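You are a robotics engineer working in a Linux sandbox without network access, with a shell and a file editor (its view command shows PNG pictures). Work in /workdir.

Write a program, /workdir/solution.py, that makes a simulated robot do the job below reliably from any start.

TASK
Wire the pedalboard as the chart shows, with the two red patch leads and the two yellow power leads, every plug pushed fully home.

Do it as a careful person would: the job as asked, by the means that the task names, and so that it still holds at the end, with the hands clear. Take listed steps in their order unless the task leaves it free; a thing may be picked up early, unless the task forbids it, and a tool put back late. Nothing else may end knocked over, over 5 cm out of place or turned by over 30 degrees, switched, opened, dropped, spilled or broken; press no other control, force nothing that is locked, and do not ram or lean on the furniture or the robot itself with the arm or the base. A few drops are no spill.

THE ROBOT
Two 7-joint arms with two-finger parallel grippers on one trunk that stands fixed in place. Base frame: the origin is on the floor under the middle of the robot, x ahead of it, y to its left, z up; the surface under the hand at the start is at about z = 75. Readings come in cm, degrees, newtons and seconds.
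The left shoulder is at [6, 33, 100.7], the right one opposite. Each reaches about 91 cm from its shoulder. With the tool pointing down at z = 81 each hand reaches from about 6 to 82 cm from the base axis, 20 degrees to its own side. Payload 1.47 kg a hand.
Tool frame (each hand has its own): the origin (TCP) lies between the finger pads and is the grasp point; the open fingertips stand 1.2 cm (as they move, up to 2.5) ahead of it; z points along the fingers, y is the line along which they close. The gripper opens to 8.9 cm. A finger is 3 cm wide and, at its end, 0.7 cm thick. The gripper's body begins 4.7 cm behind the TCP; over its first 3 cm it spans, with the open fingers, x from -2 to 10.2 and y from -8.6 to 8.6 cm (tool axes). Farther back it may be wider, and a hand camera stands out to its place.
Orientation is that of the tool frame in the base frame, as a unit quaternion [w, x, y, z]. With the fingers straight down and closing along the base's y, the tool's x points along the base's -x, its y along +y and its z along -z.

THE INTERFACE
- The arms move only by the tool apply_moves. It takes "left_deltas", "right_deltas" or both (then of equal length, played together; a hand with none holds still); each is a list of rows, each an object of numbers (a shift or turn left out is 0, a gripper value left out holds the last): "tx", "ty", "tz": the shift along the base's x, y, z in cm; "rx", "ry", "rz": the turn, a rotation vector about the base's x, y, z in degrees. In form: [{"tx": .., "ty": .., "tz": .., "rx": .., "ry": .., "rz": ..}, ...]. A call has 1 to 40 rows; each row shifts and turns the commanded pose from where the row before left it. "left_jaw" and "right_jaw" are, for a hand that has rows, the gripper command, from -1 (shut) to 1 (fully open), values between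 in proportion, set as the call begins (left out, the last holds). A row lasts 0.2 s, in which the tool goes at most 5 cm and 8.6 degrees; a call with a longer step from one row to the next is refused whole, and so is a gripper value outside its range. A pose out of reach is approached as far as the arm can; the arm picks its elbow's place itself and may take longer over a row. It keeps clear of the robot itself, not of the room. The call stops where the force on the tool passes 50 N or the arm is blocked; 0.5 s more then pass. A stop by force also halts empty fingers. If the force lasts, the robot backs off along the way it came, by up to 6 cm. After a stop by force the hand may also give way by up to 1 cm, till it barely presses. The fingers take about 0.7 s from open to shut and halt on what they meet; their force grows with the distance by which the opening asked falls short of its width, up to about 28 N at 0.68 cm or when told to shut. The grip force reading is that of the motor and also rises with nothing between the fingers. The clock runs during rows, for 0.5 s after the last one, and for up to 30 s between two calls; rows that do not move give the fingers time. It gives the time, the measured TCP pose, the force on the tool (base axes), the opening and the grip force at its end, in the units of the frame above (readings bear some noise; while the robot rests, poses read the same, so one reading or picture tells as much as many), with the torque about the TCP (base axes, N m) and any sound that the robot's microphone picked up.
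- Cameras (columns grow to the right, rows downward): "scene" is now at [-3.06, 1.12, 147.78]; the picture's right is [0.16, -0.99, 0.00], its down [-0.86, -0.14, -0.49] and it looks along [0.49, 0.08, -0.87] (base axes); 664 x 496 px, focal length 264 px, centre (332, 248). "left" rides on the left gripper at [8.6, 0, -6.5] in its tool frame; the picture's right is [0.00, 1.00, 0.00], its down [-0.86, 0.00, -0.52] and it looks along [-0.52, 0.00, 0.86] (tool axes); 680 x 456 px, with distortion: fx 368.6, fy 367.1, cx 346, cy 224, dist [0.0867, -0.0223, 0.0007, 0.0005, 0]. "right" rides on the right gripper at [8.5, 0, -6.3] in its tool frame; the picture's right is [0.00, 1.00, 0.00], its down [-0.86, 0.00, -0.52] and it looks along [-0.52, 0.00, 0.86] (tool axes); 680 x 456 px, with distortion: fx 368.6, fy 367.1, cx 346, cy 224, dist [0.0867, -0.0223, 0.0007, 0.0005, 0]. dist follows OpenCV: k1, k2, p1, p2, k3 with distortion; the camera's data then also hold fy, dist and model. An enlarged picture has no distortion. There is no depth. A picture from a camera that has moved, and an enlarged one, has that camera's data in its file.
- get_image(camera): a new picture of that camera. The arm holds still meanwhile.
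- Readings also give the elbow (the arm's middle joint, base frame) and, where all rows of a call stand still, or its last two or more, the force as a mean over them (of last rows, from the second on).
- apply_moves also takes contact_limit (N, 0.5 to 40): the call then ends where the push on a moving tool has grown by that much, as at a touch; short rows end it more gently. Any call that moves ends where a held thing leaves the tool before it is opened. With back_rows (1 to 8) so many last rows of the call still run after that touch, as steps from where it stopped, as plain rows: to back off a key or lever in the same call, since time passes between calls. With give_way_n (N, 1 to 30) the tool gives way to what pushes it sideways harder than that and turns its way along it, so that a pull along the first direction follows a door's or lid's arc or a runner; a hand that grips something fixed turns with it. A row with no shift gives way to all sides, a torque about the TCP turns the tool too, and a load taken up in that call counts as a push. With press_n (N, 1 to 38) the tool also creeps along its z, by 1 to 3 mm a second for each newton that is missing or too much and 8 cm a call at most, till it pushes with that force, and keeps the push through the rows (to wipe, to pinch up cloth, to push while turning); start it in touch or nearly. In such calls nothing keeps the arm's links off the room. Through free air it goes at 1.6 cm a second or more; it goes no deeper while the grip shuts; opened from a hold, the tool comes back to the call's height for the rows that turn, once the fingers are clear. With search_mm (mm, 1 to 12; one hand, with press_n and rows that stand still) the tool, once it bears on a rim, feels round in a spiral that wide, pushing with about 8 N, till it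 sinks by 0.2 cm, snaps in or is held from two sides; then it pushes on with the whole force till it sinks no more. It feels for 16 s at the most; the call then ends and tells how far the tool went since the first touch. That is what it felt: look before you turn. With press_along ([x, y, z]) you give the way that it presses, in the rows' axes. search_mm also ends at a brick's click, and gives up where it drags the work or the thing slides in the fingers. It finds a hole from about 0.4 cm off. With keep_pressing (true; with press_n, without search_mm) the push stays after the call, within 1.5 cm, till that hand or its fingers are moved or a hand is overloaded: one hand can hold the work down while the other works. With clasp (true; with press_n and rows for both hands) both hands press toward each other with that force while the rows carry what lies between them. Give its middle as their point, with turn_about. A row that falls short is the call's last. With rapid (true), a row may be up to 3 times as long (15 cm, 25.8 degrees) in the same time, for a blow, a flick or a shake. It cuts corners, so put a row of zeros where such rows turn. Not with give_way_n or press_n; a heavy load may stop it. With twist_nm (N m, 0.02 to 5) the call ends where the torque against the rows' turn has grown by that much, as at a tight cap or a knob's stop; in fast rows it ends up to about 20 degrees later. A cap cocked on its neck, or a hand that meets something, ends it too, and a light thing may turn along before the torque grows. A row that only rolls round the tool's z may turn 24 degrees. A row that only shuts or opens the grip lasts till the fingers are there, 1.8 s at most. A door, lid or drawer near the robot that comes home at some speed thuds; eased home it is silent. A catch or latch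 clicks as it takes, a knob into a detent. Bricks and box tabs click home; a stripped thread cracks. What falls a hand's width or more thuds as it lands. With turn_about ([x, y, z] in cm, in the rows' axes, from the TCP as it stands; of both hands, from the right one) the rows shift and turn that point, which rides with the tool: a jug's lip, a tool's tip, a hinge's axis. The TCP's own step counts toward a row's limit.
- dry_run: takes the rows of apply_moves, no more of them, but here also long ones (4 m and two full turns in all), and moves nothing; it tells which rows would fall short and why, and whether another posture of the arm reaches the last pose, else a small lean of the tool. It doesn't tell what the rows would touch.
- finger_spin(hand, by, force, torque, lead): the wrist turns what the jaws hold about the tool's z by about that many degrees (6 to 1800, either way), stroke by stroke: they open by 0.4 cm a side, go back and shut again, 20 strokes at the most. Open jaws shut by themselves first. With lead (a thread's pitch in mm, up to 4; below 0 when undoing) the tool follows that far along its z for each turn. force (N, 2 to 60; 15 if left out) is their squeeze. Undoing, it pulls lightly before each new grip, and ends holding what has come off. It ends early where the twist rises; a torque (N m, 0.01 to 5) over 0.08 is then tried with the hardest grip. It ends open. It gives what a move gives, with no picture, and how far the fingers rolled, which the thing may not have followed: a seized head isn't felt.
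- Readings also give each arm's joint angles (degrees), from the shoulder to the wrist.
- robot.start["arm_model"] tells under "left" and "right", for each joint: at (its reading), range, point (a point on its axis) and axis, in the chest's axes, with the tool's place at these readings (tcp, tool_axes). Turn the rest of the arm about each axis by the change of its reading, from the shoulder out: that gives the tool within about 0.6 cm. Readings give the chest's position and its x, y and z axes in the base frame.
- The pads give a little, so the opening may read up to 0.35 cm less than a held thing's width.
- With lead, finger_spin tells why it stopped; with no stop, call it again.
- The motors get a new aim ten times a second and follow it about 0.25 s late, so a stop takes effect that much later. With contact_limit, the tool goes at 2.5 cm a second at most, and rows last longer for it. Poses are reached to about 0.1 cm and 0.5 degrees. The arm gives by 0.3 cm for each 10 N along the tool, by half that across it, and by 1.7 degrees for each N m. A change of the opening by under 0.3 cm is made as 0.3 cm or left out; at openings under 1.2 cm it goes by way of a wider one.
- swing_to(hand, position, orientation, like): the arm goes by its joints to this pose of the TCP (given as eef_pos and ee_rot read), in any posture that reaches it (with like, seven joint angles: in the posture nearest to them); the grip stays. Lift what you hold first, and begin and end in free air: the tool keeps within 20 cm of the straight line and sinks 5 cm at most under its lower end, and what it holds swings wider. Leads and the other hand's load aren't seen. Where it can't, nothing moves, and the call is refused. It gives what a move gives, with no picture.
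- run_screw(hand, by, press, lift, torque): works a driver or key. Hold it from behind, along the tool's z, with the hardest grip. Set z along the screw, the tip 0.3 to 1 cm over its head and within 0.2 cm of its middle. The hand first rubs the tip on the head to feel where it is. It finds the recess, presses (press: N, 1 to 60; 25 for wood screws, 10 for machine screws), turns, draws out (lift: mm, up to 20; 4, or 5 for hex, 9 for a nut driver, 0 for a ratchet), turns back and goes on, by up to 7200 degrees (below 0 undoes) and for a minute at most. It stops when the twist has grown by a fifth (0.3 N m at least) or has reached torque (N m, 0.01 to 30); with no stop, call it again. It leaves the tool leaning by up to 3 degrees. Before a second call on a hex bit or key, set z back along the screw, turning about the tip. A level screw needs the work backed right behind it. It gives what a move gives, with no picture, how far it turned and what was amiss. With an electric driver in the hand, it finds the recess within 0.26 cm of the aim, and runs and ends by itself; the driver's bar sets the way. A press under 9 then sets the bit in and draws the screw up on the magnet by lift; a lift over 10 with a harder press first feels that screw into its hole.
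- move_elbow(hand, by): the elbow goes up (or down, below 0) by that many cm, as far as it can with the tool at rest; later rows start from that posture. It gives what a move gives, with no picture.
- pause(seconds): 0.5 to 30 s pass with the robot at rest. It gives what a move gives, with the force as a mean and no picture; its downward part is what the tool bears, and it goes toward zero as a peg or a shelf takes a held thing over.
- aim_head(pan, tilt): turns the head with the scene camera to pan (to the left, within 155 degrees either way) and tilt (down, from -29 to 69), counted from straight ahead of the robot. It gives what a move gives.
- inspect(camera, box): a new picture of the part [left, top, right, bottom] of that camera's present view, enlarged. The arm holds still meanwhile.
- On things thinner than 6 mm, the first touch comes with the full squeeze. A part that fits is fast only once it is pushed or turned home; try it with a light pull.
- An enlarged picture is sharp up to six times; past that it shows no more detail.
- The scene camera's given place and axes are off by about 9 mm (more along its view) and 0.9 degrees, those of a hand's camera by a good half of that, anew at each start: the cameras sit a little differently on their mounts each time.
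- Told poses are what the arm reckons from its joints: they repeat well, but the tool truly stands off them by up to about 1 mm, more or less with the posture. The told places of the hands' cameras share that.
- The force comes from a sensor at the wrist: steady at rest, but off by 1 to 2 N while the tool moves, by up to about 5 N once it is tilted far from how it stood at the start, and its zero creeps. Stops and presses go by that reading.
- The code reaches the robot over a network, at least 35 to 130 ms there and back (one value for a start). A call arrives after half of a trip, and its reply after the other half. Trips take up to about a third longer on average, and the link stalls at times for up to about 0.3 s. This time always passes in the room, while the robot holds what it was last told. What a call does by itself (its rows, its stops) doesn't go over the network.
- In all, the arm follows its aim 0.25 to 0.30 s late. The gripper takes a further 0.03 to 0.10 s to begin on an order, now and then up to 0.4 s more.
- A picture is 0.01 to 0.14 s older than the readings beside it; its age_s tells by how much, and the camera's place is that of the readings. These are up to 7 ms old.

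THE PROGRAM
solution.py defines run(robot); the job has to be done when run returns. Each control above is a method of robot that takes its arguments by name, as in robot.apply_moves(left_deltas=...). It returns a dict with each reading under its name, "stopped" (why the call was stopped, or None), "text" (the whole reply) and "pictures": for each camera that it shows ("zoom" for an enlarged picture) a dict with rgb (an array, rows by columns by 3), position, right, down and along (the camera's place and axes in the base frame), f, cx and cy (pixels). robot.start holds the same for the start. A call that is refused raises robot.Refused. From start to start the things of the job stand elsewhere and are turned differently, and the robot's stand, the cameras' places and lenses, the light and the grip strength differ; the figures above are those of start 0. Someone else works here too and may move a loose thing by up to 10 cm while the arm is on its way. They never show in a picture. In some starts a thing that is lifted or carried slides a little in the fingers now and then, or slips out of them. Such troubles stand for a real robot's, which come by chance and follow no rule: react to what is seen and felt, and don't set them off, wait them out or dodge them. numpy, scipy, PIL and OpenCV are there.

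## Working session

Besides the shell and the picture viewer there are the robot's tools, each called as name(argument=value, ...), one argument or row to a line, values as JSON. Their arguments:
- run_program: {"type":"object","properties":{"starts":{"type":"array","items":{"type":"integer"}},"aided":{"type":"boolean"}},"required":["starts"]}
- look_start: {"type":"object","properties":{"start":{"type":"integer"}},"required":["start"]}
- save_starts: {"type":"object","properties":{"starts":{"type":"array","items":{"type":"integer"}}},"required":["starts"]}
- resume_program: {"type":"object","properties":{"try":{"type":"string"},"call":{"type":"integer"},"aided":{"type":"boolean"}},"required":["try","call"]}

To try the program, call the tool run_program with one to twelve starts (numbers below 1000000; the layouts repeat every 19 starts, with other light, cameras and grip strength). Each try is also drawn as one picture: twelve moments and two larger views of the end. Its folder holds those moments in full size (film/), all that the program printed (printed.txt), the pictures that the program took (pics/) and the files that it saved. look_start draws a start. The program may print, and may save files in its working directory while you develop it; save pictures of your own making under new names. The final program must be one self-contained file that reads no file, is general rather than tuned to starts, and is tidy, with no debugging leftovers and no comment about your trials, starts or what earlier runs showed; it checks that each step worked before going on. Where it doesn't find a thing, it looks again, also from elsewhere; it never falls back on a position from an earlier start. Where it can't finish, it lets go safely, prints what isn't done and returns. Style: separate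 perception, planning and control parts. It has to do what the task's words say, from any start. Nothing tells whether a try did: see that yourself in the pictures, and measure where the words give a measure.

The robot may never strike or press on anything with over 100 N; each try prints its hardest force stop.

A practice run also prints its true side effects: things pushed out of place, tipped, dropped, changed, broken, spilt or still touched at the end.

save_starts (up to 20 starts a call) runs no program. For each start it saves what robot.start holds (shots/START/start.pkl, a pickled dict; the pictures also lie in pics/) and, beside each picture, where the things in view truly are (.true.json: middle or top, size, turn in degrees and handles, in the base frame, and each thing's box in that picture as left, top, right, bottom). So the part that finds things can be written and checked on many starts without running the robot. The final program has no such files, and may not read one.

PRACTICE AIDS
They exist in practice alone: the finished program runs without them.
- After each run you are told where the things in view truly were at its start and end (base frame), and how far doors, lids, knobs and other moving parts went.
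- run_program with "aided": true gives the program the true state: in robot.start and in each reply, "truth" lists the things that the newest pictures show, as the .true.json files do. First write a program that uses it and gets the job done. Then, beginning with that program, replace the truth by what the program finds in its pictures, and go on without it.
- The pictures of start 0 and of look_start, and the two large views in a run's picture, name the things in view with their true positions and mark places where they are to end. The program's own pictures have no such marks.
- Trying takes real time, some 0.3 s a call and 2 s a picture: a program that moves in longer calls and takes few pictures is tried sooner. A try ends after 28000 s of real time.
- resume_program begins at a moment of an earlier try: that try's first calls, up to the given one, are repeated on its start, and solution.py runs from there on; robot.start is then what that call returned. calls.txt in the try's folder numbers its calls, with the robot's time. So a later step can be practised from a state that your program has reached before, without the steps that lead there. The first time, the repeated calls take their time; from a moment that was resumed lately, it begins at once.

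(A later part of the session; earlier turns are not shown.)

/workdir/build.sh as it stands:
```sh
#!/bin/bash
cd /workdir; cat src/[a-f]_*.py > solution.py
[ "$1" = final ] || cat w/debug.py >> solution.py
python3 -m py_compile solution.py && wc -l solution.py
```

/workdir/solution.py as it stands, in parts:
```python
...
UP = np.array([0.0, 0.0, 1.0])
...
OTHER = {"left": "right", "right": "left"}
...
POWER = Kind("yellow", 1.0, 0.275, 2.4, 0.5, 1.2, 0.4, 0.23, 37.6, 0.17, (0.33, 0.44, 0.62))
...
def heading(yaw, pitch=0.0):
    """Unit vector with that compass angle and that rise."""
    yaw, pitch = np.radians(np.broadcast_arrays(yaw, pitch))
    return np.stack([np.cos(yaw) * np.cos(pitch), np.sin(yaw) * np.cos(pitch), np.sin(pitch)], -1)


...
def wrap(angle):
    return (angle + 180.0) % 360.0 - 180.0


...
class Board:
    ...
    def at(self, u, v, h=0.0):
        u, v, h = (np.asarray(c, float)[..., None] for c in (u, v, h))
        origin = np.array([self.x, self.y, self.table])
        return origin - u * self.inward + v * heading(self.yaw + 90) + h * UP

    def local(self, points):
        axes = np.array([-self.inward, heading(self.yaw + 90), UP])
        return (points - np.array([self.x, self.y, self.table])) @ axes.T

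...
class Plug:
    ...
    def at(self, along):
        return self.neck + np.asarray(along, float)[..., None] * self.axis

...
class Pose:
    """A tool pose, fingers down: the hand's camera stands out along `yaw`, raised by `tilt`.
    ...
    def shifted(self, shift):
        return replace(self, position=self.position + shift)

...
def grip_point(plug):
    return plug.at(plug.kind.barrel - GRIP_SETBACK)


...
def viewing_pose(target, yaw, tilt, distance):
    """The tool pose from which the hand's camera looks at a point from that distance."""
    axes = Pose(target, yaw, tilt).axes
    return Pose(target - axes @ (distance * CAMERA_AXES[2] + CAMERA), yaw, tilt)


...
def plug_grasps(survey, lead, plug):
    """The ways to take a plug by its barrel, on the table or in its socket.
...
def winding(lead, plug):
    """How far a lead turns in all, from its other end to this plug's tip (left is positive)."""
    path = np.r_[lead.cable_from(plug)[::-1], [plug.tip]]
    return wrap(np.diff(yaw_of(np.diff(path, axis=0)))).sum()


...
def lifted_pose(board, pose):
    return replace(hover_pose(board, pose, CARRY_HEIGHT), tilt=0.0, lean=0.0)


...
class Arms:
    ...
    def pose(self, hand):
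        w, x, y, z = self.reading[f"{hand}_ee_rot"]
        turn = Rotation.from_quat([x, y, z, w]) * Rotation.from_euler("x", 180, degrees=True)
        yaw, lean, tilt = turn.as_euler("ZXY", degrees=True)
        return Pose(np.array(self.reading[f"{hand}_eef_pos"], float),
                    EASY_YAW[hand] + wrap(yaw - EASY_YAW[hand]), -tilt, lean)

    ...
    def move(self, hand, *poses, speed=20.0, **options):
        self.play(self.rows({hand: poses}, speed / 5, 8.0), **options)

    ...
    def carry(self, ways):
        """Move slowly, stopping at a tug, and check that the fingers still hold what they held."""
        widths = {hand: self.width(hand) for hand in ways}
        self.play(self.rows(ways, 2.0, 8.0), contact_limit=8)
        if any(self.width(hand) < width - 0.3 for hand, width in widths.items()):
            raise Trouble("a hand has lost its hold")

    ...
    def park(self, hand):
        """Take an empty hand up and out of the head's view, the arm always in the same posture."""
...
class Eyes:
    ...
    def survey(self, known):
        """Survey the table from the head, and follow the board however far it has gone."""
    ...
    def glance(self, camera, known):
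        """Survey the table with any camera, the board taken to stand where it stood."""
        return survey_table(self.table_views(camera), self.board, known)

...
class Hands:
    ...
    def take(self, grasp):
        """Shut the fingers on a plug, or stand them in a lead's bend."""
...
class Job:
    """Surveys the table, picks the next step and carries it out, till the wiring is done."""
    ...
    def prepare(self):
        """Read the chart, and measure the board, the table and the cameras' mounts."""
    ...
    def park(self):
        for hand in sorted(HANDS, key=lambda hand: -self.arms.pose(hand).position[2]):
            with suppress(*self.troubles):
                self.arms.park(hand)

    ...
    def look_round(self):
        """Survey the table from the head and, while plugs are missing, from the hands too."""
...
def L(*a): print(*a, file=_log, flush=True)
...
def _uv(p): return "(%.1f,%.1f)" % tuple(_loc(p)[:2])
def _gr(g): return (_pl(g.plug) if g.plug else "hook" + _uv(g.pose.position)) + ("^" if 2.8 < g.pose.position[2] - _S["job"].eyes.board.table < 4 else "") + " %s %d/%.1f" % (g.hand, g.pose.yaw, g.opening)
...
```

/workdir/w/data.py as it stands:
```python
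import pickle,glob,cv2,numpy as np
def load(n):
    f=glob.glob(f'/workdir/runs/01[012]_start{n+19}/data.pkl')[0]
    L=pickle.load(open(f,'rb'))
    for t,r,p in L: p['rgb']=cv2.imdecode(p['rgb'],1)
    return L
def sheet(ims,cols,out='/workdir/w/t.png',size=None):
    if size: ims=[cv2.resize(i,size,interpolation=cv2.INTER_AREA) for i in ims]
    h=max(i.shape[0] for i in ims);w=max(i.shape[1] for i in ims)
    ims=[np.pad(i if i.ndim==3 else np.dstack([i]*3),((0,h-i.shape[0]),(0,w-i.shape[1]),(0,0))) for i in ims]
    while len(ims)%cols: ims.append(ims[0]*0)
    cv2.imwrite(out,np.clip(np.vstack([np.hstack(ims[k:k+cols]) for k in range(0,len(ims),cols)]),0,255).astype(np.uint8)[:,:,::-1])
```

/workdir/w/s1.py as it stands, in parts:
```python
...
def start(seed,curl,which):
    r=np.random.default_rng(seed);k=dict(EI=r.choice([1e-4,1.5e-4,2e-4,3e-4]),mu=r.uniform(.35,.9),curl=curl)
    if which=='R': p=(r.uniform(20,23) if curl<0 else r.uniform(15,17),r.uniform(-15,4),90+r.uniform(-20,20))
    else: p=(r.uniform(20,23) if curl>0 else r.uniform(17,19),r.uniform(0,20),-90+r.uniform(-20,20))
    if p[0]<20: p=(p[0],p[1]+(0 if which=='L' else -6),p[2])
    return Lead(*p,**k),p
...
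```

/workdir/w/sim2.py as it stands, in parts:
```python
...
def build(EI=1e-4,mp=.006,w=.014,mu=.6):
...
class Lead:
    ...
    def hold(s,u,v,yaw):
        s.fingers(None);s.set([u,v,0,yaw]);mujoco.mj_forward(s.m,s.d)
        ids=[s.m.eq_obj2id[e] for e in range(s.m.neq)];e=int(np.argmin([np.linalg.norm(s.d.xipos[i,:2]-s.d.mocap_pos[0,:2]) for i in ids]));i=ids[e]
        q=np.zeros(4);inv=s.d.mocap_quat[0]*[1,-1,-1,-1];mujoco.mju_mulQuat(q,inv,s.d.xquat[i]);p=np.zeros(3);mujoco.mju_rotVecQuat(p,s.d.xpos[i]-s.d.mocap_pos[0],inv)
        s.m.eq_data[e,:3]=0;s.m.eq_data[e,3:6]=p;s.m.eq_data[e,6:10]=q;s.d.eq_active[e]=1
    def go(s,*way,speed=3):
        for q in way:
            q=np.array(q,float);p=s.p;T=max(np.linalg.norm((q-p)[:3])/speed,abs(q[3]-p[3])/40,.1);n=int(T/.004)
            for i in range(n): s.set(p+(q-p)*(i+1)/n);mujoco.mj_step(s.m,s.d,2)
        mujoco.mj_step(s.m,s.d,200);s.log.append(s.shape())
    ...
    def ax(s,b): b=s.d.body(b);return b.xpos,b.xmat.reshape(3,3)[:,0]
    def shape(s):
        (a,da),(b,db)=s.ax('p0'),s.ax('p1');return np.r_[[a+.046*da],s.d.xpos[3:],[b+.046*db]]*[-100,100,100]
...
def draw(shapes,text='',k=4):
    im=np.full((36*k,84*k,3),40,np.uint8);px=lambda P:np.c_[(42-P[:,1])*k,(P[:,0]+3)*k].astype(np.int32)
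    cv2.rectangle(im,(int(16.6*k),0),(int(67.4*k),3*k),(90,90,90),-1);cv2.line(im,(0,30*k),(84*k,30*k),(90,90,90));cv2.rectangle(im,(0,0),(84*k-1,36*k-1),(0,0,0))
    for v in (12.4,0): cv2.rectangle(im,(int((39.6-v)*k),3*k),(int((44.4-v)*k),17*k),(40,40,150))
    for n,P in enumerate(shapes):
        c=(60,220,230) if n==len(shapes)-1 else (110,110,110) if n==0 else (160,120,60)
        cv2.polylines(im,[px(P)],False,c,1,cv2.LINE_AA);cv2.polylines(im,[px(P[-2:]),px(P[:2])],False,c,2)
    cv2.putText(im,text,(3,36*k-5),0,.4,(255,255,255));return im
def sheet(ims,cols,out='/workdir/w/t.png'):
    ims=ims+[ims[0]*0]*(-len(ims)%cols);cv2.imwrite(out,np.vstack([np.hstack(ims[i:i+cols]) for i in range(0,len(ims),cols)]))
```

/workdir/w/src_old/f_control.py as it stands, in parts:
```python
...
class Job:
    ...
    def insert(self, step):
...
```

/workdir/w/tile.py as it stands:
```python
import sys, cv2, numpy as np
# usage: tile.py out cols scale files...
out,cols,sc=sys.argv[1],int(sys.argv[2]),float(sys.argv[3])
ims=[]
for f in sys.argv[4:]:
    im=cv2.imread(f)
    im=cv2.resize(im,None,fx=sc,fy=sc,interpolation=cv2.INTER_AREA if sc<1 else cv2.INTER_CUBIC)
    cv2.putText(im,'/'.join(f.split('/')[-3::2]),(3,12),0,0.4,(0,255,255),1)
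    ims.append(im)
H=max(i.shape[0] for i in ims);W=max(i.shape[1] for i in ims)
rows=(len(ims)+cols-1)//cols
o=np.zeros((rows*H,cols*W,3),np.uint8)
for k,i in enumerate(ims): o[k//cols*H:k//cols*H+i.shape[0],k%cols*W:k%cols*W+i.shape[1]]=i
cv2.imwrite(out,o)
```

```bash
cd /workdir; cat w/sim2.py; cat w/h1.py; cat w/lay.py | head -40
```

```text
"""My own rough model of a free U-shaped lead on a table (board frame: x=-u, y=v), for trying out tows."""
import numpy as np, mujoco, cv2
N=24;L=.376
def rest(s,r=.03):
    leg=(L-np.pi*r)/2
    if s<leg: return np.array([-s,-r,0])
    if s<leg+np.pi*r: a=(s-leg)/r;return np.array([-leg-r*np.sin(a),-r*np.cos(a),0])
    return np.array([-(L-s),r,0])
PTS=np.array([rest(x) for x in np.linspace(0,L,N+1)])
def build(EI=1e-4,mp=.006,w=.014,mu=.6):
    ds=L/N;k=EI/ds
    plug=lambda o:f'<geom type="capsule" fromto="{o+.017} 0 0 {o+.031} 0 0" size=".005" mass="{mp*.85}"/><geom type="capsule" fromto="{o+.003} 0 0 {o+.043} 0 0" size=".00275" mass="{mp*.15}"/>'
    x=f'<body name="p0" pos="{PTS[0,0]} {PTS[0,1]} 0.005"><freejoint/>'+plug(0);prev=PTS[0]
    for i in range(N):
        d=PTS[i+1]-PTS[i]
        x+=f'<body name="c{i}" pos="{" ".join(map(str,PTS[i]-prev))}"><joint type="ball" stiffness="{k}" damping="{k*.03}" armature="2e-7"/><geom type="capsule" fromto="0 0 0 {d[0]} {d[1]} 0" size=".0017" mass="{w*ds}"/>'
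        prev=PTS[i]
    x+=f'<body name="p1" pos="{" ".join(map(str,PTS[N]-prev))}">'+plug(0)+'</body>'*(N+2)
    welds=''.join(f'<weld body1="hand" body2="{b}" active="false" solref=".005 1"/>' for b in['p0']+[f'c{i}' for i in range(N)]+['p1'])
    return mujoco.MjModel.from_xml_string(f'''<mujoco><option timestep=".002" integrator="implicitfast" cone="elliptic" impratio="3"/>
<default><geom friction="{mu} .0005 .00001" solref=".006 1"/></default><worldbody><geom type="plane" size="1 1 1"/>
<body name="hand" mocap="true" pos="0 0 .5"><geom name="f0" type="box" size=".015 .0035 .03" pos="0 .0035 .0305"/><geom name="f1" type="box" size=".015 .0035 .03" pos="0 -.0035 .0305"/></body>{x}</worldbody><equality>{welds}</equality></mujoco>''')
def Q(y): a=np.radians(y)/2;return np.array([np.cos(a),0,0,np.sin(a)])
class Lead:
    def __init__(s,u,v,yaw,**k):
        """(u,v): between the plugs' necks; yaw: the way the tips point. p0 is on the right, seen along the tips."""
        s.m=build(**k);s.d=mujoco.MjData(s.m);c,n=np.cos(np.radians(yaw)),np.sin(np.radians(yaw))
        s.d.qpos[:2]=np.array([-u,v])/100+np.array([[c,-n],[n,c]])@[-.012,-.03];s.d.qpos[3:7]=Q(yaw)
        mujoco.mj_step(s.m,s.d,300);s.log=[s.shape()]
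    def set(s,p): s.d.mocap_pos[0]=[-p[0]/100,p[1]/100,p[2]/100];s.d.mocap_quat[0]=Q(p[3]);s.p=np.array(p,float)
    def fingers(s,opening):
        for g,sg in(('f0',1),('f1',-1)):
            i=s.m.geom(g).id;s.m.geom_contype[i]=s.m.geom_conaffinity[i]=opening is not None
            s.m.geom_pos[i,1]=sg*((opening or 0)/200+.0035)
        s.m.body_bvhadr[s.m.body('hand').id]=-1
    def hook(s,u,v,yaw,opening): s.fingers(opening);s.set([u,v,3,yaw]);s.go([u,v,0,yaw])
    def hold(s,u,v,yaw):
        s.fingers(None);s.set([u,v,0,yaw]);mujoco.mj_forward(s.m,s.d)
        ids=[s.m.eq_obj2id[e] for e in range(s.m.neq)];e=int(np.argmin([np.linalg.norm(s.d.xipos[i,:2]-s.d.mocap_pos[0,:2]) for i in ids]));i=ids[e]
        q=np.zeros(4);inv=s.d.mocap_quat[0]*[1,-1,-1,-1];mujoco.mju_mulQuat(q,inv,s.d.xquat[i]);p=np.zeros(3);mujoco.mju_rotVecQuat(p,s.d.xpos[i]-s.d.mocap_pos[0],inv)
        s.m.eq_data[e,:3]=0;s.m.eq_data[e,3:6]=p;s.m.eq_data[e,6:10]=q;s.d.eq_active[e]=1
    def go(s,*way,speed=3):
        for q in way:
            q=np.array(q,float);p=s.p;T=max(np.linalg.norm((q-p)[:3])/speed,abs(q[3]-p[3])/40,.1);n=int(T/.004)
            for i in range(n): s.set(p+(q-p)*(i+1)/n);mujoco.mj_step(s.m,s.d,2)
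        mujoco.mj_step(s.m,s.d,200);s.log.append(s.shape())
    def drop(s,t=6):
        s.d.eq_active[:]=0;s.fingers(None);mujoco.mj_step(s.m,s.d,int(t/.002));s.log.append(s.shape());return s.plugs()
    def ax(s,b): b=s.d.body(b);return b.xpos,b.xmat.reshape(3,3)[:,0]
    def shape(s):
        (a,da),(b,db)=s.ax('p0'),s.ax('p1');return np.r_[[a+.046*da],s.d.xpos[3:],[b+.046*db]]*[-100,100,100]
    def plugs(s):
        return ' '.join('(%.1f,%.1f,%d)'%(-100*(p+.012*a)[0],100*(p+.012*a)[1],np.degrees(np.arctan2(a[1],a[0]))) for p,a in(s.ax('p0'),s.ax('p1')))
def draw(shapes,text='',k=4):
    im=np.full((36*k,84*k,3),40,np.uint8);px=lambda P:np.c_[(42-P[:,1])*k,(P[:,0]+3)*k].astype(np.int32)
    cv2.rectangle(im,(int(16.6*k),0),(int(67.4*k),3*k),(90,90,90),-1);cv2.line(im,(0,30*k),(84*k,30*k),(90,90,90));cv2.rectangle(im,(0,0),(84*k-1,36*k-1),(0,0,0))
    for v in (12.4,0): cv2.rectangle(im,(int((39.6-v)*k),3*k),(int((44.4-v)*k),17*k),(40,40,150))
    for n,P in enumerate(shapes):
        c=(60,220,230) if n==len(shapes)-1 else (110,110,110) if n==0 else (160,120,60)
        cv2.polylines(im,[px(P)],False,c,1,cv2.LINE_AA);cv2.polylines(im,[px(P[-2:]),px(P[:2])],False,c,2)
    cv2.putText(im,text,(3,36*k-5),0,.4,(255,255,255));return im
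def sheet(ims,cols,out='/workdir/w/t.png'):
    ims=ims+[ims[0]*0]*(-len(ims)%cols);cv2.imwrite(out,np.vstack([np.hstack(ims[i:i+cols]) for i in range(0,len(ims),cols)]))
import sys,time; sys.path.insert(0,'w')
from sim2 import *
def far(l,b):
    p,a=l.ax(b);return '(%.1f,%.1f,h%.1f,yaw %d,pitch %d)'%(-100*p[0],100*p[1],100*p[2],np.degrees(np.arctan2(a[1],a[0])),np.degrees(np.arcsin(a[2])))
for EI in (1.5e-4,2.5e-4,4e-4):
  for held,other,u in (('p1','p0',21),('p0','p1',15)):
    t=time.time()
    l=Lead(18,-8,90,EI=EI,mu=.9); l.hold(u,-6.2,90)
    l.go([u,-6.2,3,90],[20,-14,20,80],[20,-14,42,60],speed=10); l.go([20,-14,42,60]); 
    s=[far(l,other)]
    for k in range(3): l.go([20,-14,42,60]); s.append(far(l,other))
    print(EI,held,*s,'%.0fs'%(time.time()-t))
import sys,time; sys.path.insert(0,'/workdir/w')
from data import *
for f in ('a_geometry','b_board','c_chart','d_leads'): exec(open(f'/workdir/src/{f}.py').read())
C=pickle.load(open('/workdir/w/cal19.pkl','rb'))
def layout(n):
    L=load(n);b=Board(*C[n]['board']);V=[View(p,C[n]['scene']) for t,r,p in L if t=='tile']
    return V,b
def plan_view(V,b,step=.16):
    u,v=np.arange(-3,30,step),np.arange(40,-38,-step);P=b.at(u[:,None],v[None],.45)
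    im=np.zeros(P.shape,np.float32);best=np.zeros(P.shape[:2])
    for x in V:
        m=x.margin(P);c=x.sample(P);c*=105/max(np.median(c[m>0]),40);im[m>best]=c[m>best];best=np.maximum(best,m)
    return np.clip(im,0,255).astype(np.uint8),lambda u,v:(int((40-v)/step),int((u+3)/step))
if __name__=='__main__':
  ims=[]
  for n in range(19):
    if n not in C: continue
    V,b=layout(n);im,px=plan_view(V,b)
    for v0,c in ((14.8,1),(10,1),(2.4,-1),(-2.4,-1)): cv2.line(im,px(12.2,v0+c*12.3),px(10.3,v0+c*18),(0,255,255),1)
    cv2.putText(im,str(n),(5,25),0,.9,(255,255,255),2);ims.append(im)
  sheet(ims,4)
```

```bash
cd /workdir; python3 w/tile.py w/t.png 3 0.6 runs/027_start191/sv{08,10}.jpg runs/027_start193/sv{10,12}.jpg runs/027_start197/sv{09,11}.jpg runs/027_start200/sv{08,10}.jpg runs/027_start191/sv09.jpg
```

```text
(no output)
```

View /workdir/w/t.png

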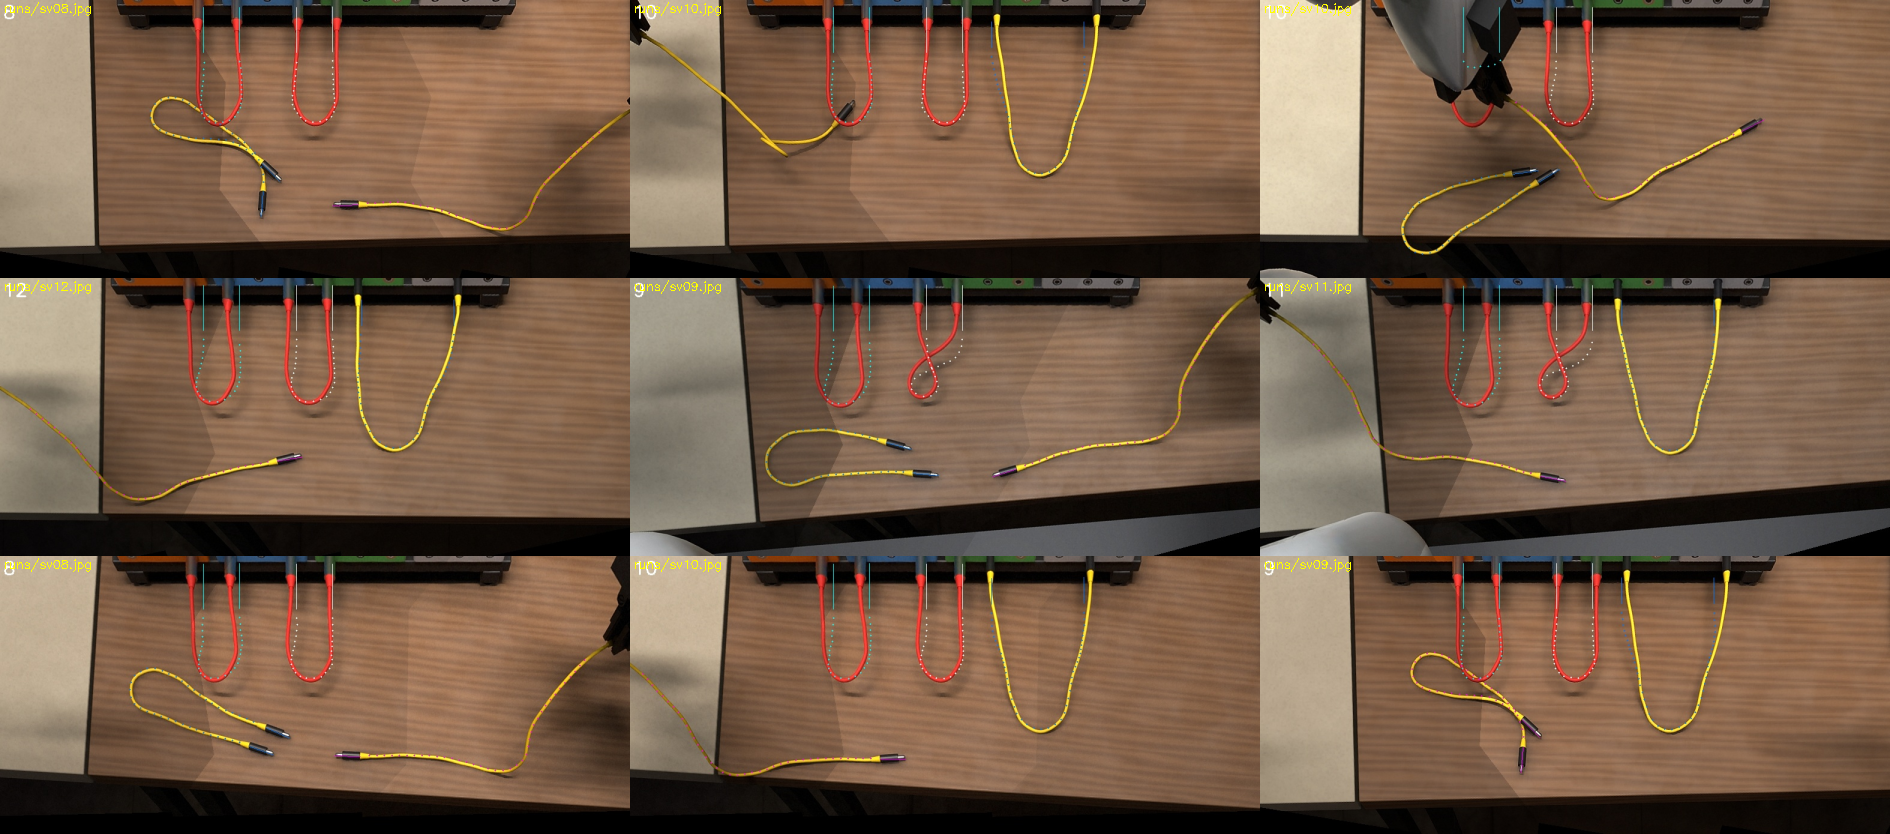

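```bash
cd /workdir; python3 w/lay.py; ls -la w/t.png w/lay.png; grep -n "def sheet" -A6 w/data.py
```

```text
-rw-r--r-- 1 agent agent 3017776 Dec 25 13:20 w/lay.png
-rw-r--r-- 1 agent agent 3021977 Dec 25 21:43 w/t.png
7:def sheet(ims,cols,out='/workdir/w/t.png',size=None):
8-    if size: ims=[cv2.resize(i,size,interpolation=cv2.INTER_AREA) for i in ims]
9-    h=max(i.shape[0] for i in ims);w=max(i.shape[1] for i in ims)
10-    ims=[np.pad(i if i.ndim==3 else np.dstack([i]*3),((0,h-i.shape[0]),(0,w-i.shape[1]),(0,0))) for i in ims]
11-    while len(ims)%cols: ims.append(ims[0]*0)
12-    cv2.imwrite(out,np.clip(np.vstack([np.hstack(ims[k:k+cols]) for k in range(0,len(ims),cols)]),0,255).astype(np.uint8)[:,:,::-1])
```

View /workdir/w/t.png

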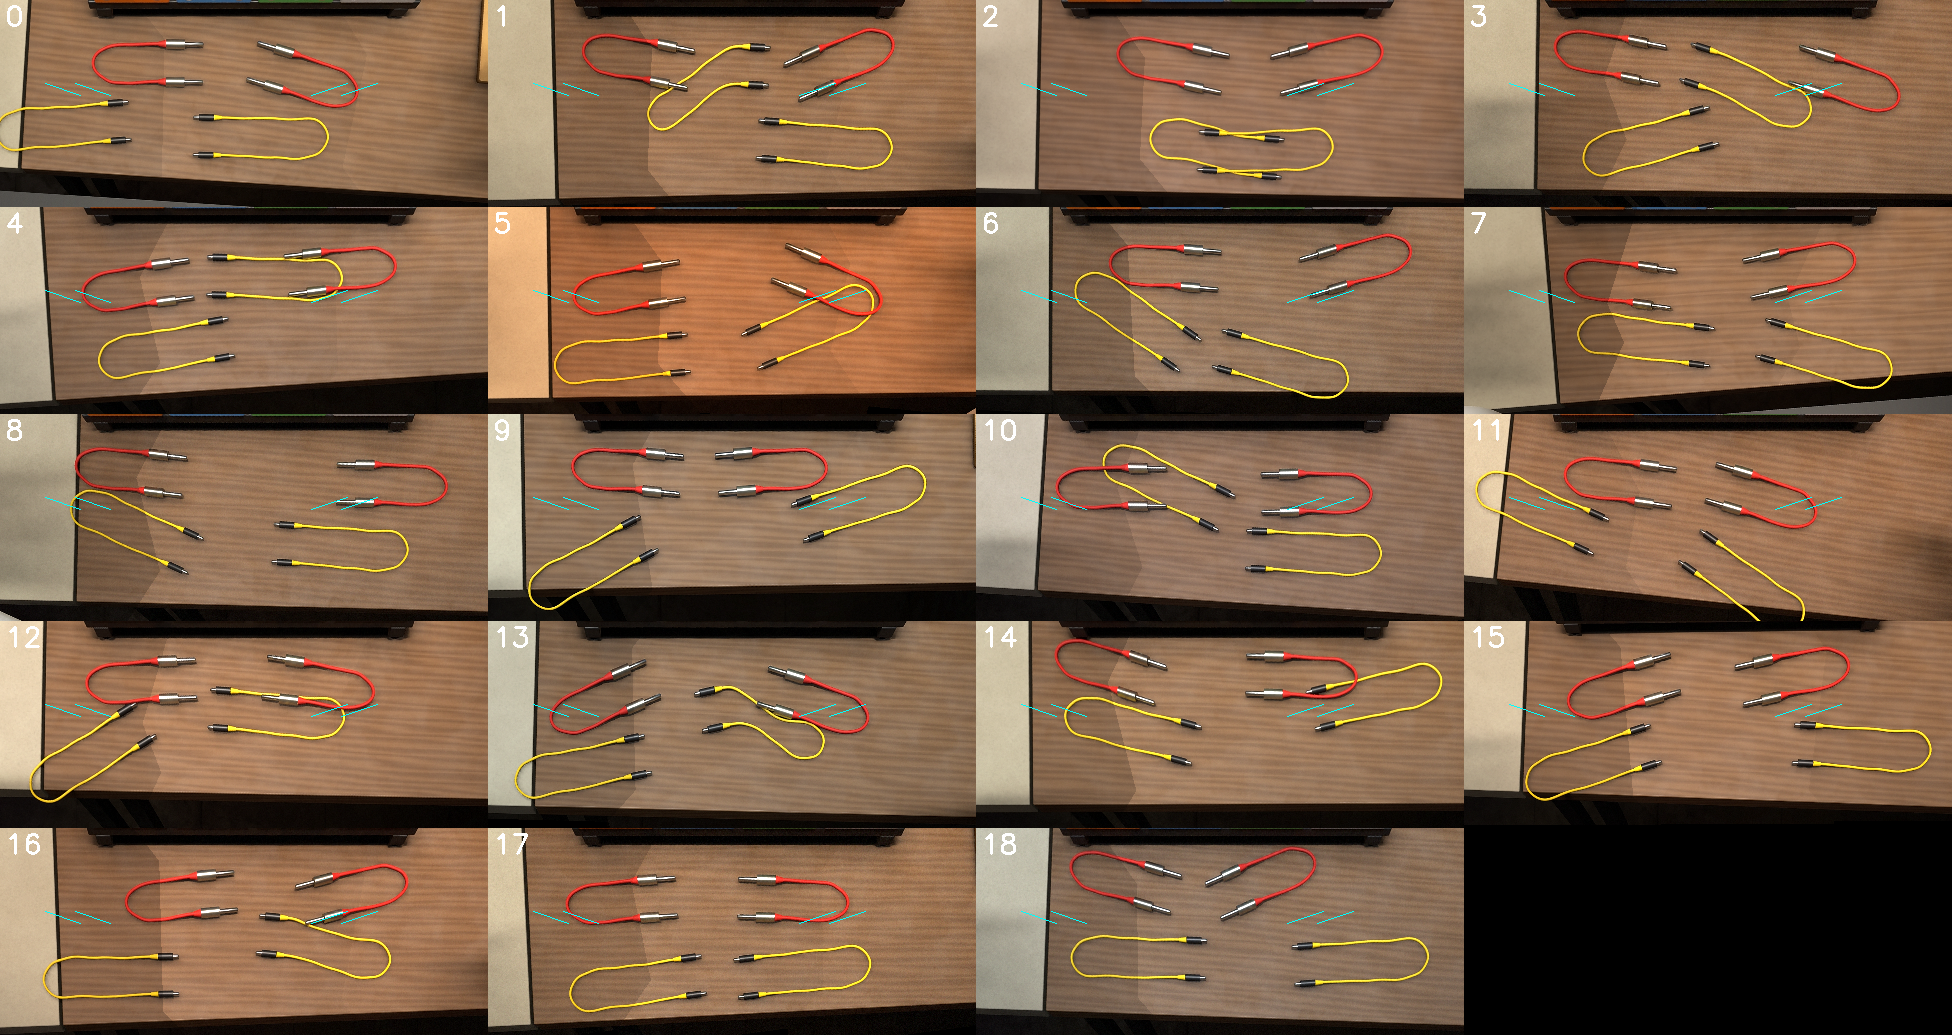

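```bash
cd /workdir; python3 - <<'E'
import re
s=open('w/sim2.py').read()
s=s.replace("def build(EI=1e-4,mp=.006,w=.014,mu=.6):","def build(EI=1e-4,mp=.006,w=.014,mu=.6,tc=.006,imp=3,cone='elliptic',damp=.03):")
s=s.replace('cone="elliptic" impratio="3"','cone="{cone}" impratio="{imp}"').replace('solref=".006 1"/></default>','solref="{tc} 1"/></default>').replace('{k*.03}','{k*damp}')
open('w/sim2.py','w').write(s)
E
cat > w/h4.py <<'E'
import sys,time; sys.path.insert(0,'w')
from sim2 import *
def far(l,b):
    p,a=l.ax(b);return '(%.1f,%.1f,%d|h%.1f p%d)'%(-100*p[0],100*p[1],np.degrees(np.arctan2(a[1],a[0])),100*p[2],np.degrees(np.arcsin(a[2])))
def wait(l,t): mujoco.mj_step(l.m,l.d,int(t/.002));l.log.append(l.shape())
ims=[]
for k in (dict(tc=.02,imp=1,cone='pyramidal'),dict(tc=.01,imp=1,cone='elliptic'),dict(tc=.02,imp=10,cone='elliptic')):
  for EI,mp in ((1e-4,.006),(2e-4,.006),(1e-4,.003),(4e-4,.006)):
    print(k,EI,mp)
    l=Lead(18.7,-8,90,EI=EI,mp=mp,mu=.8,**k); l.hold(15.7,-6.2,90)
    l.go([15.7,-6.2,15.5,90],[18,-34,15.5,-60],speed=3); s=[far(l,'p1')]
    for i in range(2): wait(l,10); s.append(far(l,'p1'))
    print('  N',*s); ims.append(draw(l.log,'N'))
    l=Lead(18.7,-8,90,EI=EI,mp=mp,mu=.8,**k); l.hold(15.7,-6.2,90)
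    l.go([15.7,-6.2,15.5,90],[16,-3,30,0],[16,6,38.5,-90],speed=5); s=[far(l,'p1')];l.log=l.log[-1:];l.go([16,6,31.5,-90],[16,-23.5,15.5,-90],speed=3); s+=[far(l,'p1')]
    for i in range(2): wait(l,10); s.append(far(l,'p1'))
    print('  H',*s); ims.append(draw(l.log,'H'))
sheet(ims,6)
E
time python3 w/h4.py
```

```text
{'tc': 0.02, 'imp': 1, 'cone': 'pyramidal'} 0.0001 0.006
  N (22.8,-8.3,101|h0.5 p0) (22.7,-8.6,97|h0.5 p0) (22.6,-8.8,93|h0.5 p0)
  H (15.6,8.2,-81|h4.4 p-73) (16.2,3.4,91|h0.5 p0) (15.9,3.2,87|h0.5 p0) (15.7,3.1,83|h0.5 p0)
{'tc': 0.02, 'imp': 1, 'cone': 'pyramidal'} 0.0002 0.006
  N (23.1,-8.6,81|h0.5 p0) (22.7,-9.2,79|h0.5 p0) (22.2,-9.6,77|h0.5 p0)
  H (13.6,14.7,7|h5.1 p-83) (13.5,6.9,79|h0.5 p-1) (13.5,4.5,76|h0.5 p0) (13.2,3.6,72|h0.5 p0)
{'tc': 0.02, 'imp': 1, 'cone': 'pyramidal'} 0.0001 0.003
  N (23.1,-7.8,107|h0.5 p0) (23.0,-8.5,102|h0.5 p0) (22.8,-8.9,99|h0.5 p0)
  H (14.1,12.2,-22|h4.5 p-82) (12.5,7.1,81|h0.5 p0) (12.4,5.2,77|h0.5 p0) (12.2,4.2,72|h0.5 p0)
{'tc': 0.02, 'imp': 1, 'cone': 'pyramidal'} 0.0004 0.006
  N (23.3,-9.8,72|h0.8 p-5) (21.5,-10.7,64|h0.8 p-6) (19.8,-11.4,56|h0.9 p-6)
  H (11.9,14.8,-33|h8.6 p-73) (12.7,5.2,68|h0.9 p-6) (11.8,2.0,58|h0.7 p-4) (10.3,0.5,48|h0.7 p-4)
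{'tc': 0.01, 'imp': 1, 'cone': 'elliptic'} 0.0001 0.006
  N (22.6,-8.9,97|h0.5 p0) (22.6,-8.9,96|h0.5 p0) (22.5,-9.0,95|h0.5 p0)
  H (18.2,7.4,-108|h4.3 p-70) (17.3,2.3,100|h0.5 p0) (17.3,1.8,100|h0.5 p0) (17.4,1.3,100|h0.5 p0)
{'tc': 0.01, 'imp': 1, 'cone': 'elliptic'} 0.0002 0.006
  N (23.2,-9.0,80|h0.5 p0) (23.1,-9.1,80|h0.5 p0) (22.9,-9.3,80|h0.5 p0)
  H (12.4,16.5,24|h5.5 p-79) (14.6,8.4,83|h0.7 p-3) (14.7,6.3,82|h0.5 p0) (14.7,5.5,81|h0.5 p0)
{'tc': 0.01, 'imp': 1, 'cone': 'elliptic'} 0.0001 0.003
  N (22.6,-8.6,111|h0.5 p0) (22.6,-8.8,108|h0.5 p0) (22.6,-9.0,106|h0.5 p0)
  H (15.8,10.4,-92|h4.5 p-78) (15.3,4.5,95|h0.4 p2) (15.7,2.5,95|h0.4 p3) (16.1,1.0,97|h0.4 p3)
{'tc': 0.01, 'imp': 1, 'cone': 'elliptic'} 0.0004 0.006
  N (23.4,-9.3,74|h0.8 p-5) (22.9,-9.8,71|h0.8 p-5) (22.4,-10.2,68|h0.8 p-5)
  H (12.4,14.0,-41|h8.4 p-73) (13.7,6.5,73|h0.9 p-8) (13.7,4.6,70|h0.8 p-5) (13.4,3.4,67|h0.7 p-4)
{'tc': 0.02, 'imp': 10, 'cone': 'elliptic'} 0.0001 0.006
  N (22.4,-9.2,97|h0.5 p0) (22.3,-9.2,99|h0.5 p0) (22.3,-9.2,98|h0.5 p0)
  H (18.4,7.1,-110|h4.3 p-69) (17.0,2.3,101|h0.4 p1) (17.1,2.2,99|h0.4 p1) (17.2,2.1,99|h0.4 p1)
{'tc': 0.02, 'imp': 10, 'cone': 'elliptic'} 0.0002 0.006
  N (23.2,-9.2,77|h0.5 p0) (23.1,-9.2,79|h0.5 p0) (23.1,-9.3,79|h0.5 p0)
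  H (12.2,16.9,27|h5.6 p-78) (15.1,8.7,84|h0.7 p-4) (15.1,8.2,84|h0.6 p-3) (15.1,7.7,84|h0.6 p-2)
{'tc': 0.02, 'imp': 10, 'cone': 'elliptic'} 0.0001 0.003
  N (22.3,-9.2,106|h0.5 p0) (22.3,-9.2,106|h0.5 p0) (22.3,-9.3,106|h0.5 p0)
  H (15.4,11.1,-85|h4.5 p-80) (16.5,5.7,91|h0.5 p0) (16.4,5.7,92|h0.5 p0) (16.4,5.6,92|h0.5 p0)
{'tc': 0.02, 'imp': 10, 'cone': 'elliptic'} 0.0004 0.006
  N (23.4,-9.1,74|h0.8 p-5) (23.3,-9.2,74|h0.8 p-5) (23.2,-9.3,73|h0.8 p-5)
  H (12.4,14.0,-41|h8.4 p-73) (14.3,6.6,75|h0.9 p-8) (14.3,6.2,74|h0.9 p-7) (14.3,5.8,74|h0.8 p-6)
real	1m27.169s
user	1m26.696s
sys	0m0.066s
```

```bash
cd /workdir; cat > w/exp_L.py <<'E'
# experiment: hang a yellow lead and lay it as an upright L with several yaws
def _work(self):
    self.prepare(); survey = self.look_round(); b = survey.board; arms = self.arms; robot = arms.robot
    ys = [l for l in survey.leads if l.kind is POWER and len(l.plugs) == 2]
    code = int(round(b.y * 10 + b.yaw * 10)); 
    mode = MODES.get(int(round(robot.start["left_eef_pos"][0] * 100)), None)
    n = int(robot.start["left_eef_pos"][0] * 100)
    side = 1 if n % 3 == 0 else -1; wrong = n % 5 == 0
    hand = "left" if side > 0 else "right"
    lead = max(ys, key=lambda l: side * b.local(l.cable.mean(0))[1])
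    gs = [g for p in lead.plugs for g in plug_grasps(survey, lead, p) if g.hand == hand and not g.backward and (side * winding(lead, p) > 0) == wrong]
    g = min(gs, key=lambda g: g.cost); L("EXP", hand, "wrong" if wrong else "good", _gr(g), "w%d" % winding(lead, g.plug))
    other = [grip_point(p) for l in ys if l is not lead for p in l.plugs]
    self.hands.take(g)
    def far():
        r = robot.get_image(camera="scene"); T = [t for t in r.get("truth") or [] if t["name"].endswith("plug") and ("power" in t["name"] or "yellow" in t["name"])]
        if not _S.get("named"): _S["named"] = 1; L([t for t in r["truth"] if "plug" in t["name"]][-1], [t["name"] for t in r["truth"]])
        p = arms.pose(hand).position
        T = [t for t in T if np.linalg.norm(p - t["centre"]) > 5 and min(np.linalg.norm(o - t["centre"]) for o in other) > 1.5]
        return " ".join("(%.1f,%.1f,%.1f y%d t%s)" % (*b.local(np.array(t["centre"])), wrap(t["yaw"] + 90 - b.yaw), t.get("tilt")) for t in T) or "-"
    arms.carry({hand: [lifted_pose(b, arms.pose(hand))]})
    variants = [(20, 23, 21), (50, 23, 21), (-10, 23, 21), (20, 27, 18), (20, 19, 24), (50, 27, 18)]
    if wrong: variants = [(-195, 23, 21), (20, 23, 21), (-170, 23, 21), (115, 23, 21), (-195, 27, 18)]
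    for k, (d, trail, h) in enumerate(variants):
        spot = b.at(19, -3 * side if side > 0 else -3); yaw = b.yaw + d * side; along = heading(b.yaw + 90 * side)
        top = Pose(spot + 4 * heading(yaw) + 44 * UP, yaw)
        try:
            now = arms.pose(hand)
            arms.carry({hand: [now.shifted((top.position - now.position) * [.3, .3, .65]), top]})
            L("V", d, trail, h, "top", _uv(top.position), "air", far(), far(), far())
            if k == 0:
                o = OTHER[hand]
                with suppress(Trouble):
                    arms.move(o, viewing_pose(spot + 14 * UP, b.yaw + 180 * side * -1 * -1 * 0 - 90 * side, -25.0, 36.0)); robot.get_image(camera=o); arms.park(o)
                L("   air later", far(), far())
            end = Pose(spot + trail * along + 4 * heading(yaw) * [1, 1, 0] - along * (4 * heading(yaw) @ along) + h * UP, yaw)
            arms.carry({hand: [top.shifted(-5 * UP), end]})
            s = [far()]; self.eyes.glance("scene", [])
            for w in (8, 15):
                robot.pause(seconds=w); s.append(far())
            L("   end", _uv(end.position), *s)
        except Trouble: pass
    return []
MODES = {}
Job.work = _work
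E
./build.sh; cat w/exp_L.py >> solution.py; python3 -m py_compile solution.py; python3 - <<'E'
import json,glob,pickle
f=glob.glob('/workdir/shots/0/*.true.json')+glob.glob('/workdir/shots/0/pics/*.true.json');print(f)
print([ (t['name'],t.get('centre'),t.get('tilt'),t.get('yaw')) for t in json.load(open(f[0]))][:30] if f else '')
E
ls shots | tr '\n' ' '
```

```text
2140 solution.py
['/workdir/shots/0/pics/000_scene.true.json', '/workdir/shots/0/pics/000_right.true.json', '/workdir/shots/0/pics/000_left.true.json']
0 1 10 11 12 13 14 15 16 17 18 2 3 4 5 6 7 8 9 Traceback (most recent call last):
  File "<stdin>", line 3, in <module>
TypeError: string indices must be integers, not 'str'
```

```bash
cd /workdir; python3 - <<'E'
import json,glob,pickle
J=json.load(open('/workdir/shots/0/pics/000_scene.true.json'));print(J.keys())
for k,v in J.items():
    if isinstance(v,list):
        for t in v:
            if 'lead' in t['name'] or 'plug' in t['name']: print(t)
for n in range(19):
    S=pickle.load(open(f'/workdir/shots/{n}/start.pkl','rb')); k=int(S['left_eef_pos'][0]*100); print(n,k,'L' if k%3==0 else 'R','wrong' if k%5==0 else '')
E
grep -h "left_eef_pos" runs/028_start209/printed.txt | head -2
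```

```text
dict_keys(['time_s', 'things'])
{'name': 'red patch lead', 'centre': [37.6, 11.5, 75.4], 'corners': [[35.7, 15.5, 75.2], [34.9, 5.6, 75.7], [40.9, 6.0, 75.7], [39.1, 15.8, 75.2]], 'top_z': 75.7, 'box': [299, 235, 334, 255]}
{'name': 'jack plug', 'centre': [41.1, 2.5, 75.7], 'size': [1.4, 1.4, 7.2], 'yaw': -177.0, 'tilt': 90, 'foot_top_z': [75.0, 76.4], 'box': [334, 235, 357, 240]}
{'name': 'jack plug', 'centre': [35.1, 2.1, 75.7], 'size': [1.4, 1.4, 7.2], 'yaw': -177.0, 'tilt': 90, 'foot_top_z': [75.0, 76.4], 'box': [332, 252, 356, 257]}
{'name': 'red patch lead', 'centre': [36.2, -21.4, 75.4], 'corners': [[33.6, -25.1, 75.2], [36.9, -25.7, 75.2], [40.5, -16.6, 75.7], [34.6, -15.2, 75.7]], 'top_z': 75.7, 'box': [402, 247, 439, 273]}
{'name': 'jack plug', 'centre': [35.4, -11.8, 75.7], 'size': [1.4, 1.4, 7.2], 'yaw': -13.0, 'tilt': 90, 'foot_top_z': [75.0, 76.4], 'box': [379, 255, 402, 265]}
{'name': 'jack plug', 'centre': [41.3, -13.1, 75.7], 'size': [1.4, 1.4, 7.2], 'yaw': -13.0, 'tilt': 90, 'foot_top_z': [75.0, 76.4], 'box': [384, 240, 407, 248]}
{'name': 'yellow power lead', 'centre': [26.6, 23.4, 75.2], 'corners': [[23.2, 30.0, 75.2], [24.9, 13.8, 75.5], [30.8, 14.6, 75.5], [27.7, 30.5, 75.2]], 'top_z': 75.5, 'box': [241, 261, 301, 283]}
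{'name': 'power plug', 'centre': [31.1, 12.5, 75.5], 'size': [1.0, 1.0, 4.6], 'yaw': -172.0, 'tilt': 90, 'foot_top_z': [75.0, 76.0], 'box': [301, 261, 316, 264]}
{'name': 'power plug', 'centre': [25.2, 11.7, 75.5], 'size': [1.0, 1.0, 4.6], 'yaw': -172.0, 'tilt': 90, 'foot_top_z': [75.0, 76.0], 'box': [300, 279, 315, 283]}
{'name': 'yellow power lead', 'centre': [27.3, -14.0, 75.2], 'corners': [[23.9, -4.9, 75.5], [25.5, -20.9, 75.2], [30.0, -20.9, 75.2], [29.9, -4.6, 75.5]], 'top_z': 75.5, 'box': [365, 273, 425, 299]}
{'name': 'power plug', 'centre': [23.8, -2.7, 75.5], 'size': [1.0, 1.0, 4.6], 'yaw': 3.0, 'tilt': 90, 'foot_top_z': [75.0, 76.0], 'box': [349, 290, 365, 295]}
{'name': 'power plug', 'centre': [29.8, -2.4, 75.5], 'size': [1.0, 1.0, 4.6], 'yaw': 3.0, 'tilt': 90, 'foot_top_z': [75.0, 76.0], 'box': [350, 271, 365, 275]}
0 4285 R wrong
1 3832 R 
2 3703 R 
3 4782 L 
4 4045 R wrong
5 3872 R 
6 3594 L 
7 4025 R wrong
8 3371 R 
9 3500 R wrong
10 3929 R 
11 3800 R wrong
12 3727 R 
13 4401 L 
14 3846 L 
15 3422 R 
16 3828 L 
17 4101 L 
18 3449 R 
```

```bash
cd /workdir; python3 - <<'E'
import pickle
C=pickle.load(open('w/cal19.pkl','rb'))
M={8:(-1,False),14:(-1,False),15:(1,False),9:(1,False),0:(-1,True),11:(1,True)}
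T=[(round(float(C[n]['board'][0]),1),round(float(C[n]['board'][1]),1),round(float(C[n]['board'][3]),1),*M[n]) for n in M];print(T)
s=open('w/exp_L.py').read()
s=s.replace("""    code = int(round(b.y * 10 + b.yaw * 10)); 
    mode = MODES.get(int(round(robot.start["left_eef_pos"][0] * 100)), None)
    n = int(robot.start["left_eef_pos"][0] * 100)
    side = 1 if n % 3 == 0 else -1; wrong = n % 5 == 0
""","    side, wrong = min(MODES, key=lambda m: abs(m[0] - b.x) + abs(m[1] - b.y) + abs(m[2] - b.yaw))[3:]\n").replace("MODES = {}","MODES = "+repr(T))
s=s.replace("spot = b.at(19, -3 * side if side > 0 else -3)","spot = b.at(19, 1 if side > 0 else -3)")
s=s.replace("b.yaw + 180 * side * -1 * -1 * 0 - 90 * side","b.yaw - 90 * side")
open('w/exp_L.py','w').write(s)
E
./build.sh; cat w/exp_L.py >> solution.py; python3 -m py_compile solution.py; sed -n 1,80p src/a_geometry.py
```

```text
[(47.3, 9.5, 1.4, -1, False), (60.8, 10.6, -0.1, -1, False), (55.5, 1.4, 2.6, 1, False), (59.1, -2.5, -0.8, 1, False), (45.9, -8.3, 3.8, -1, True), (51.6, -10.3, 6.3, 1, True)]
2140 solution.py
"""Wire a pedalboard as its chart shows, with two red patch leads and two yellow power leads.

The file has four parts: geometry, perception (pictures to facts), planning (facts to the next
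step) and control (steps to motions). Lengths are in cm, angles in degrees, forces in newtons.
"""
import itertools
from contextlib import suppress
from dataclasses import astuple, dataclass, replace
from functools import cached_property

import cv2
import numpy as np
from scipy import ndimage, optimize
from scipy.spatial.transform import Rotation

# ======================================================================================
# Geometry: the parts of the job, frames and cameras
# ======================================================================================

UP = np.array([0.0, 0.0, 1.0])
HANDS = ("left", "right")
SIDE = {"left": 1, "right": -1}
OTHER = {"left": "right", "right": "left"}
TABLE_Z = 75.0


@dataclass(frozen=True)
class Kind:
    """A kind of lead: the sizes of its plugs, its cable and the socket that takes it."""
    colour: str
    shaft: float
    shaft_radius: float
    barrel: float
    radius: float
    boot: float
    boot_radius: float
    boot_end: float
    cable: float
    cable_radius: float
    rings: tuple


JACK = Kind("red", 3.0, 0.3175, 3.0, 0.7, 1.2, 0.56, 0.29, 23.7, 0.22, (0.36, 0.78))
POWER = Kind("yellow", 1.0, 0.275, 2.4, 0.5, 1.2, 0.4, 0.23, 37.6, 0.17, (0.33, 0.44, 0.62))
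KINDS = (JACK, POWER)

# Sockets from left to right: place along the board's front (left is positive) and kind.
SOCKETS = {
    "fuzz IN": (22.4, JACK), "fuzz OUT": (14.8, JACK),
    "chorus IN": (10.0, JACK), "chorus DC": (6.2, POWER), "chorus OUT": (2.4, JACK),
    "delay IN": (-2.4, JACK), "delay DC": (-6.2, POWER), "delay OUT": (-10.0, JACK),
    "supply 18V": (-14.8, POWER), "supply 12V": (-18.6, POWER), "supply 9V": (-22.4, POWER),
}
SOCKET_HEIGHT = 5.4
PEDAL_PITCH = 12.4
PEDAL_HEIGHT = 8.0
KNOB_HEIGHT = 9.4
BOARD_HALF_LENGTH = 25.4
BOARD_DEPTH = 12.2

# A hand's camera in the tool's frame: its place, and its picture's right, down and along.
CAMERA = np.array([8.6, 0.0, -6.5])
CAMERA_AXES = np.array([[0.0, 1.0, 0.0], [-0.855, 0.0, -0.519], [-0.519, 0.0, 0.855]])
FINGER_REACH = 2.52       # from the TCP to the tips of nearly shut fingers
FINGER_HALF_WIDTH = 1.5
FINGER_THICKNESS = 0.7
GRIP_SETBACK = 1.8        # from the front of a plug's barrel to the middle of the pads


def unit(vector):
    return vector / np.maximum(np.linalg.norm(vector, axis=-1, keepdims=True), 1e-9)


def heading(yaw, pitch=0.0):
    """Unit vector with that compass angle and that rise."""
    yaw, pitch = np.radians(np.broadcast_arrays(yaw, pitch))
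    return np.stack([np.cos(yaw) * np.cos(pitch), np.sin(yaw) * np.cos(pitch), np.sin(pitch)], -1)


def yaw_of(vector):
```

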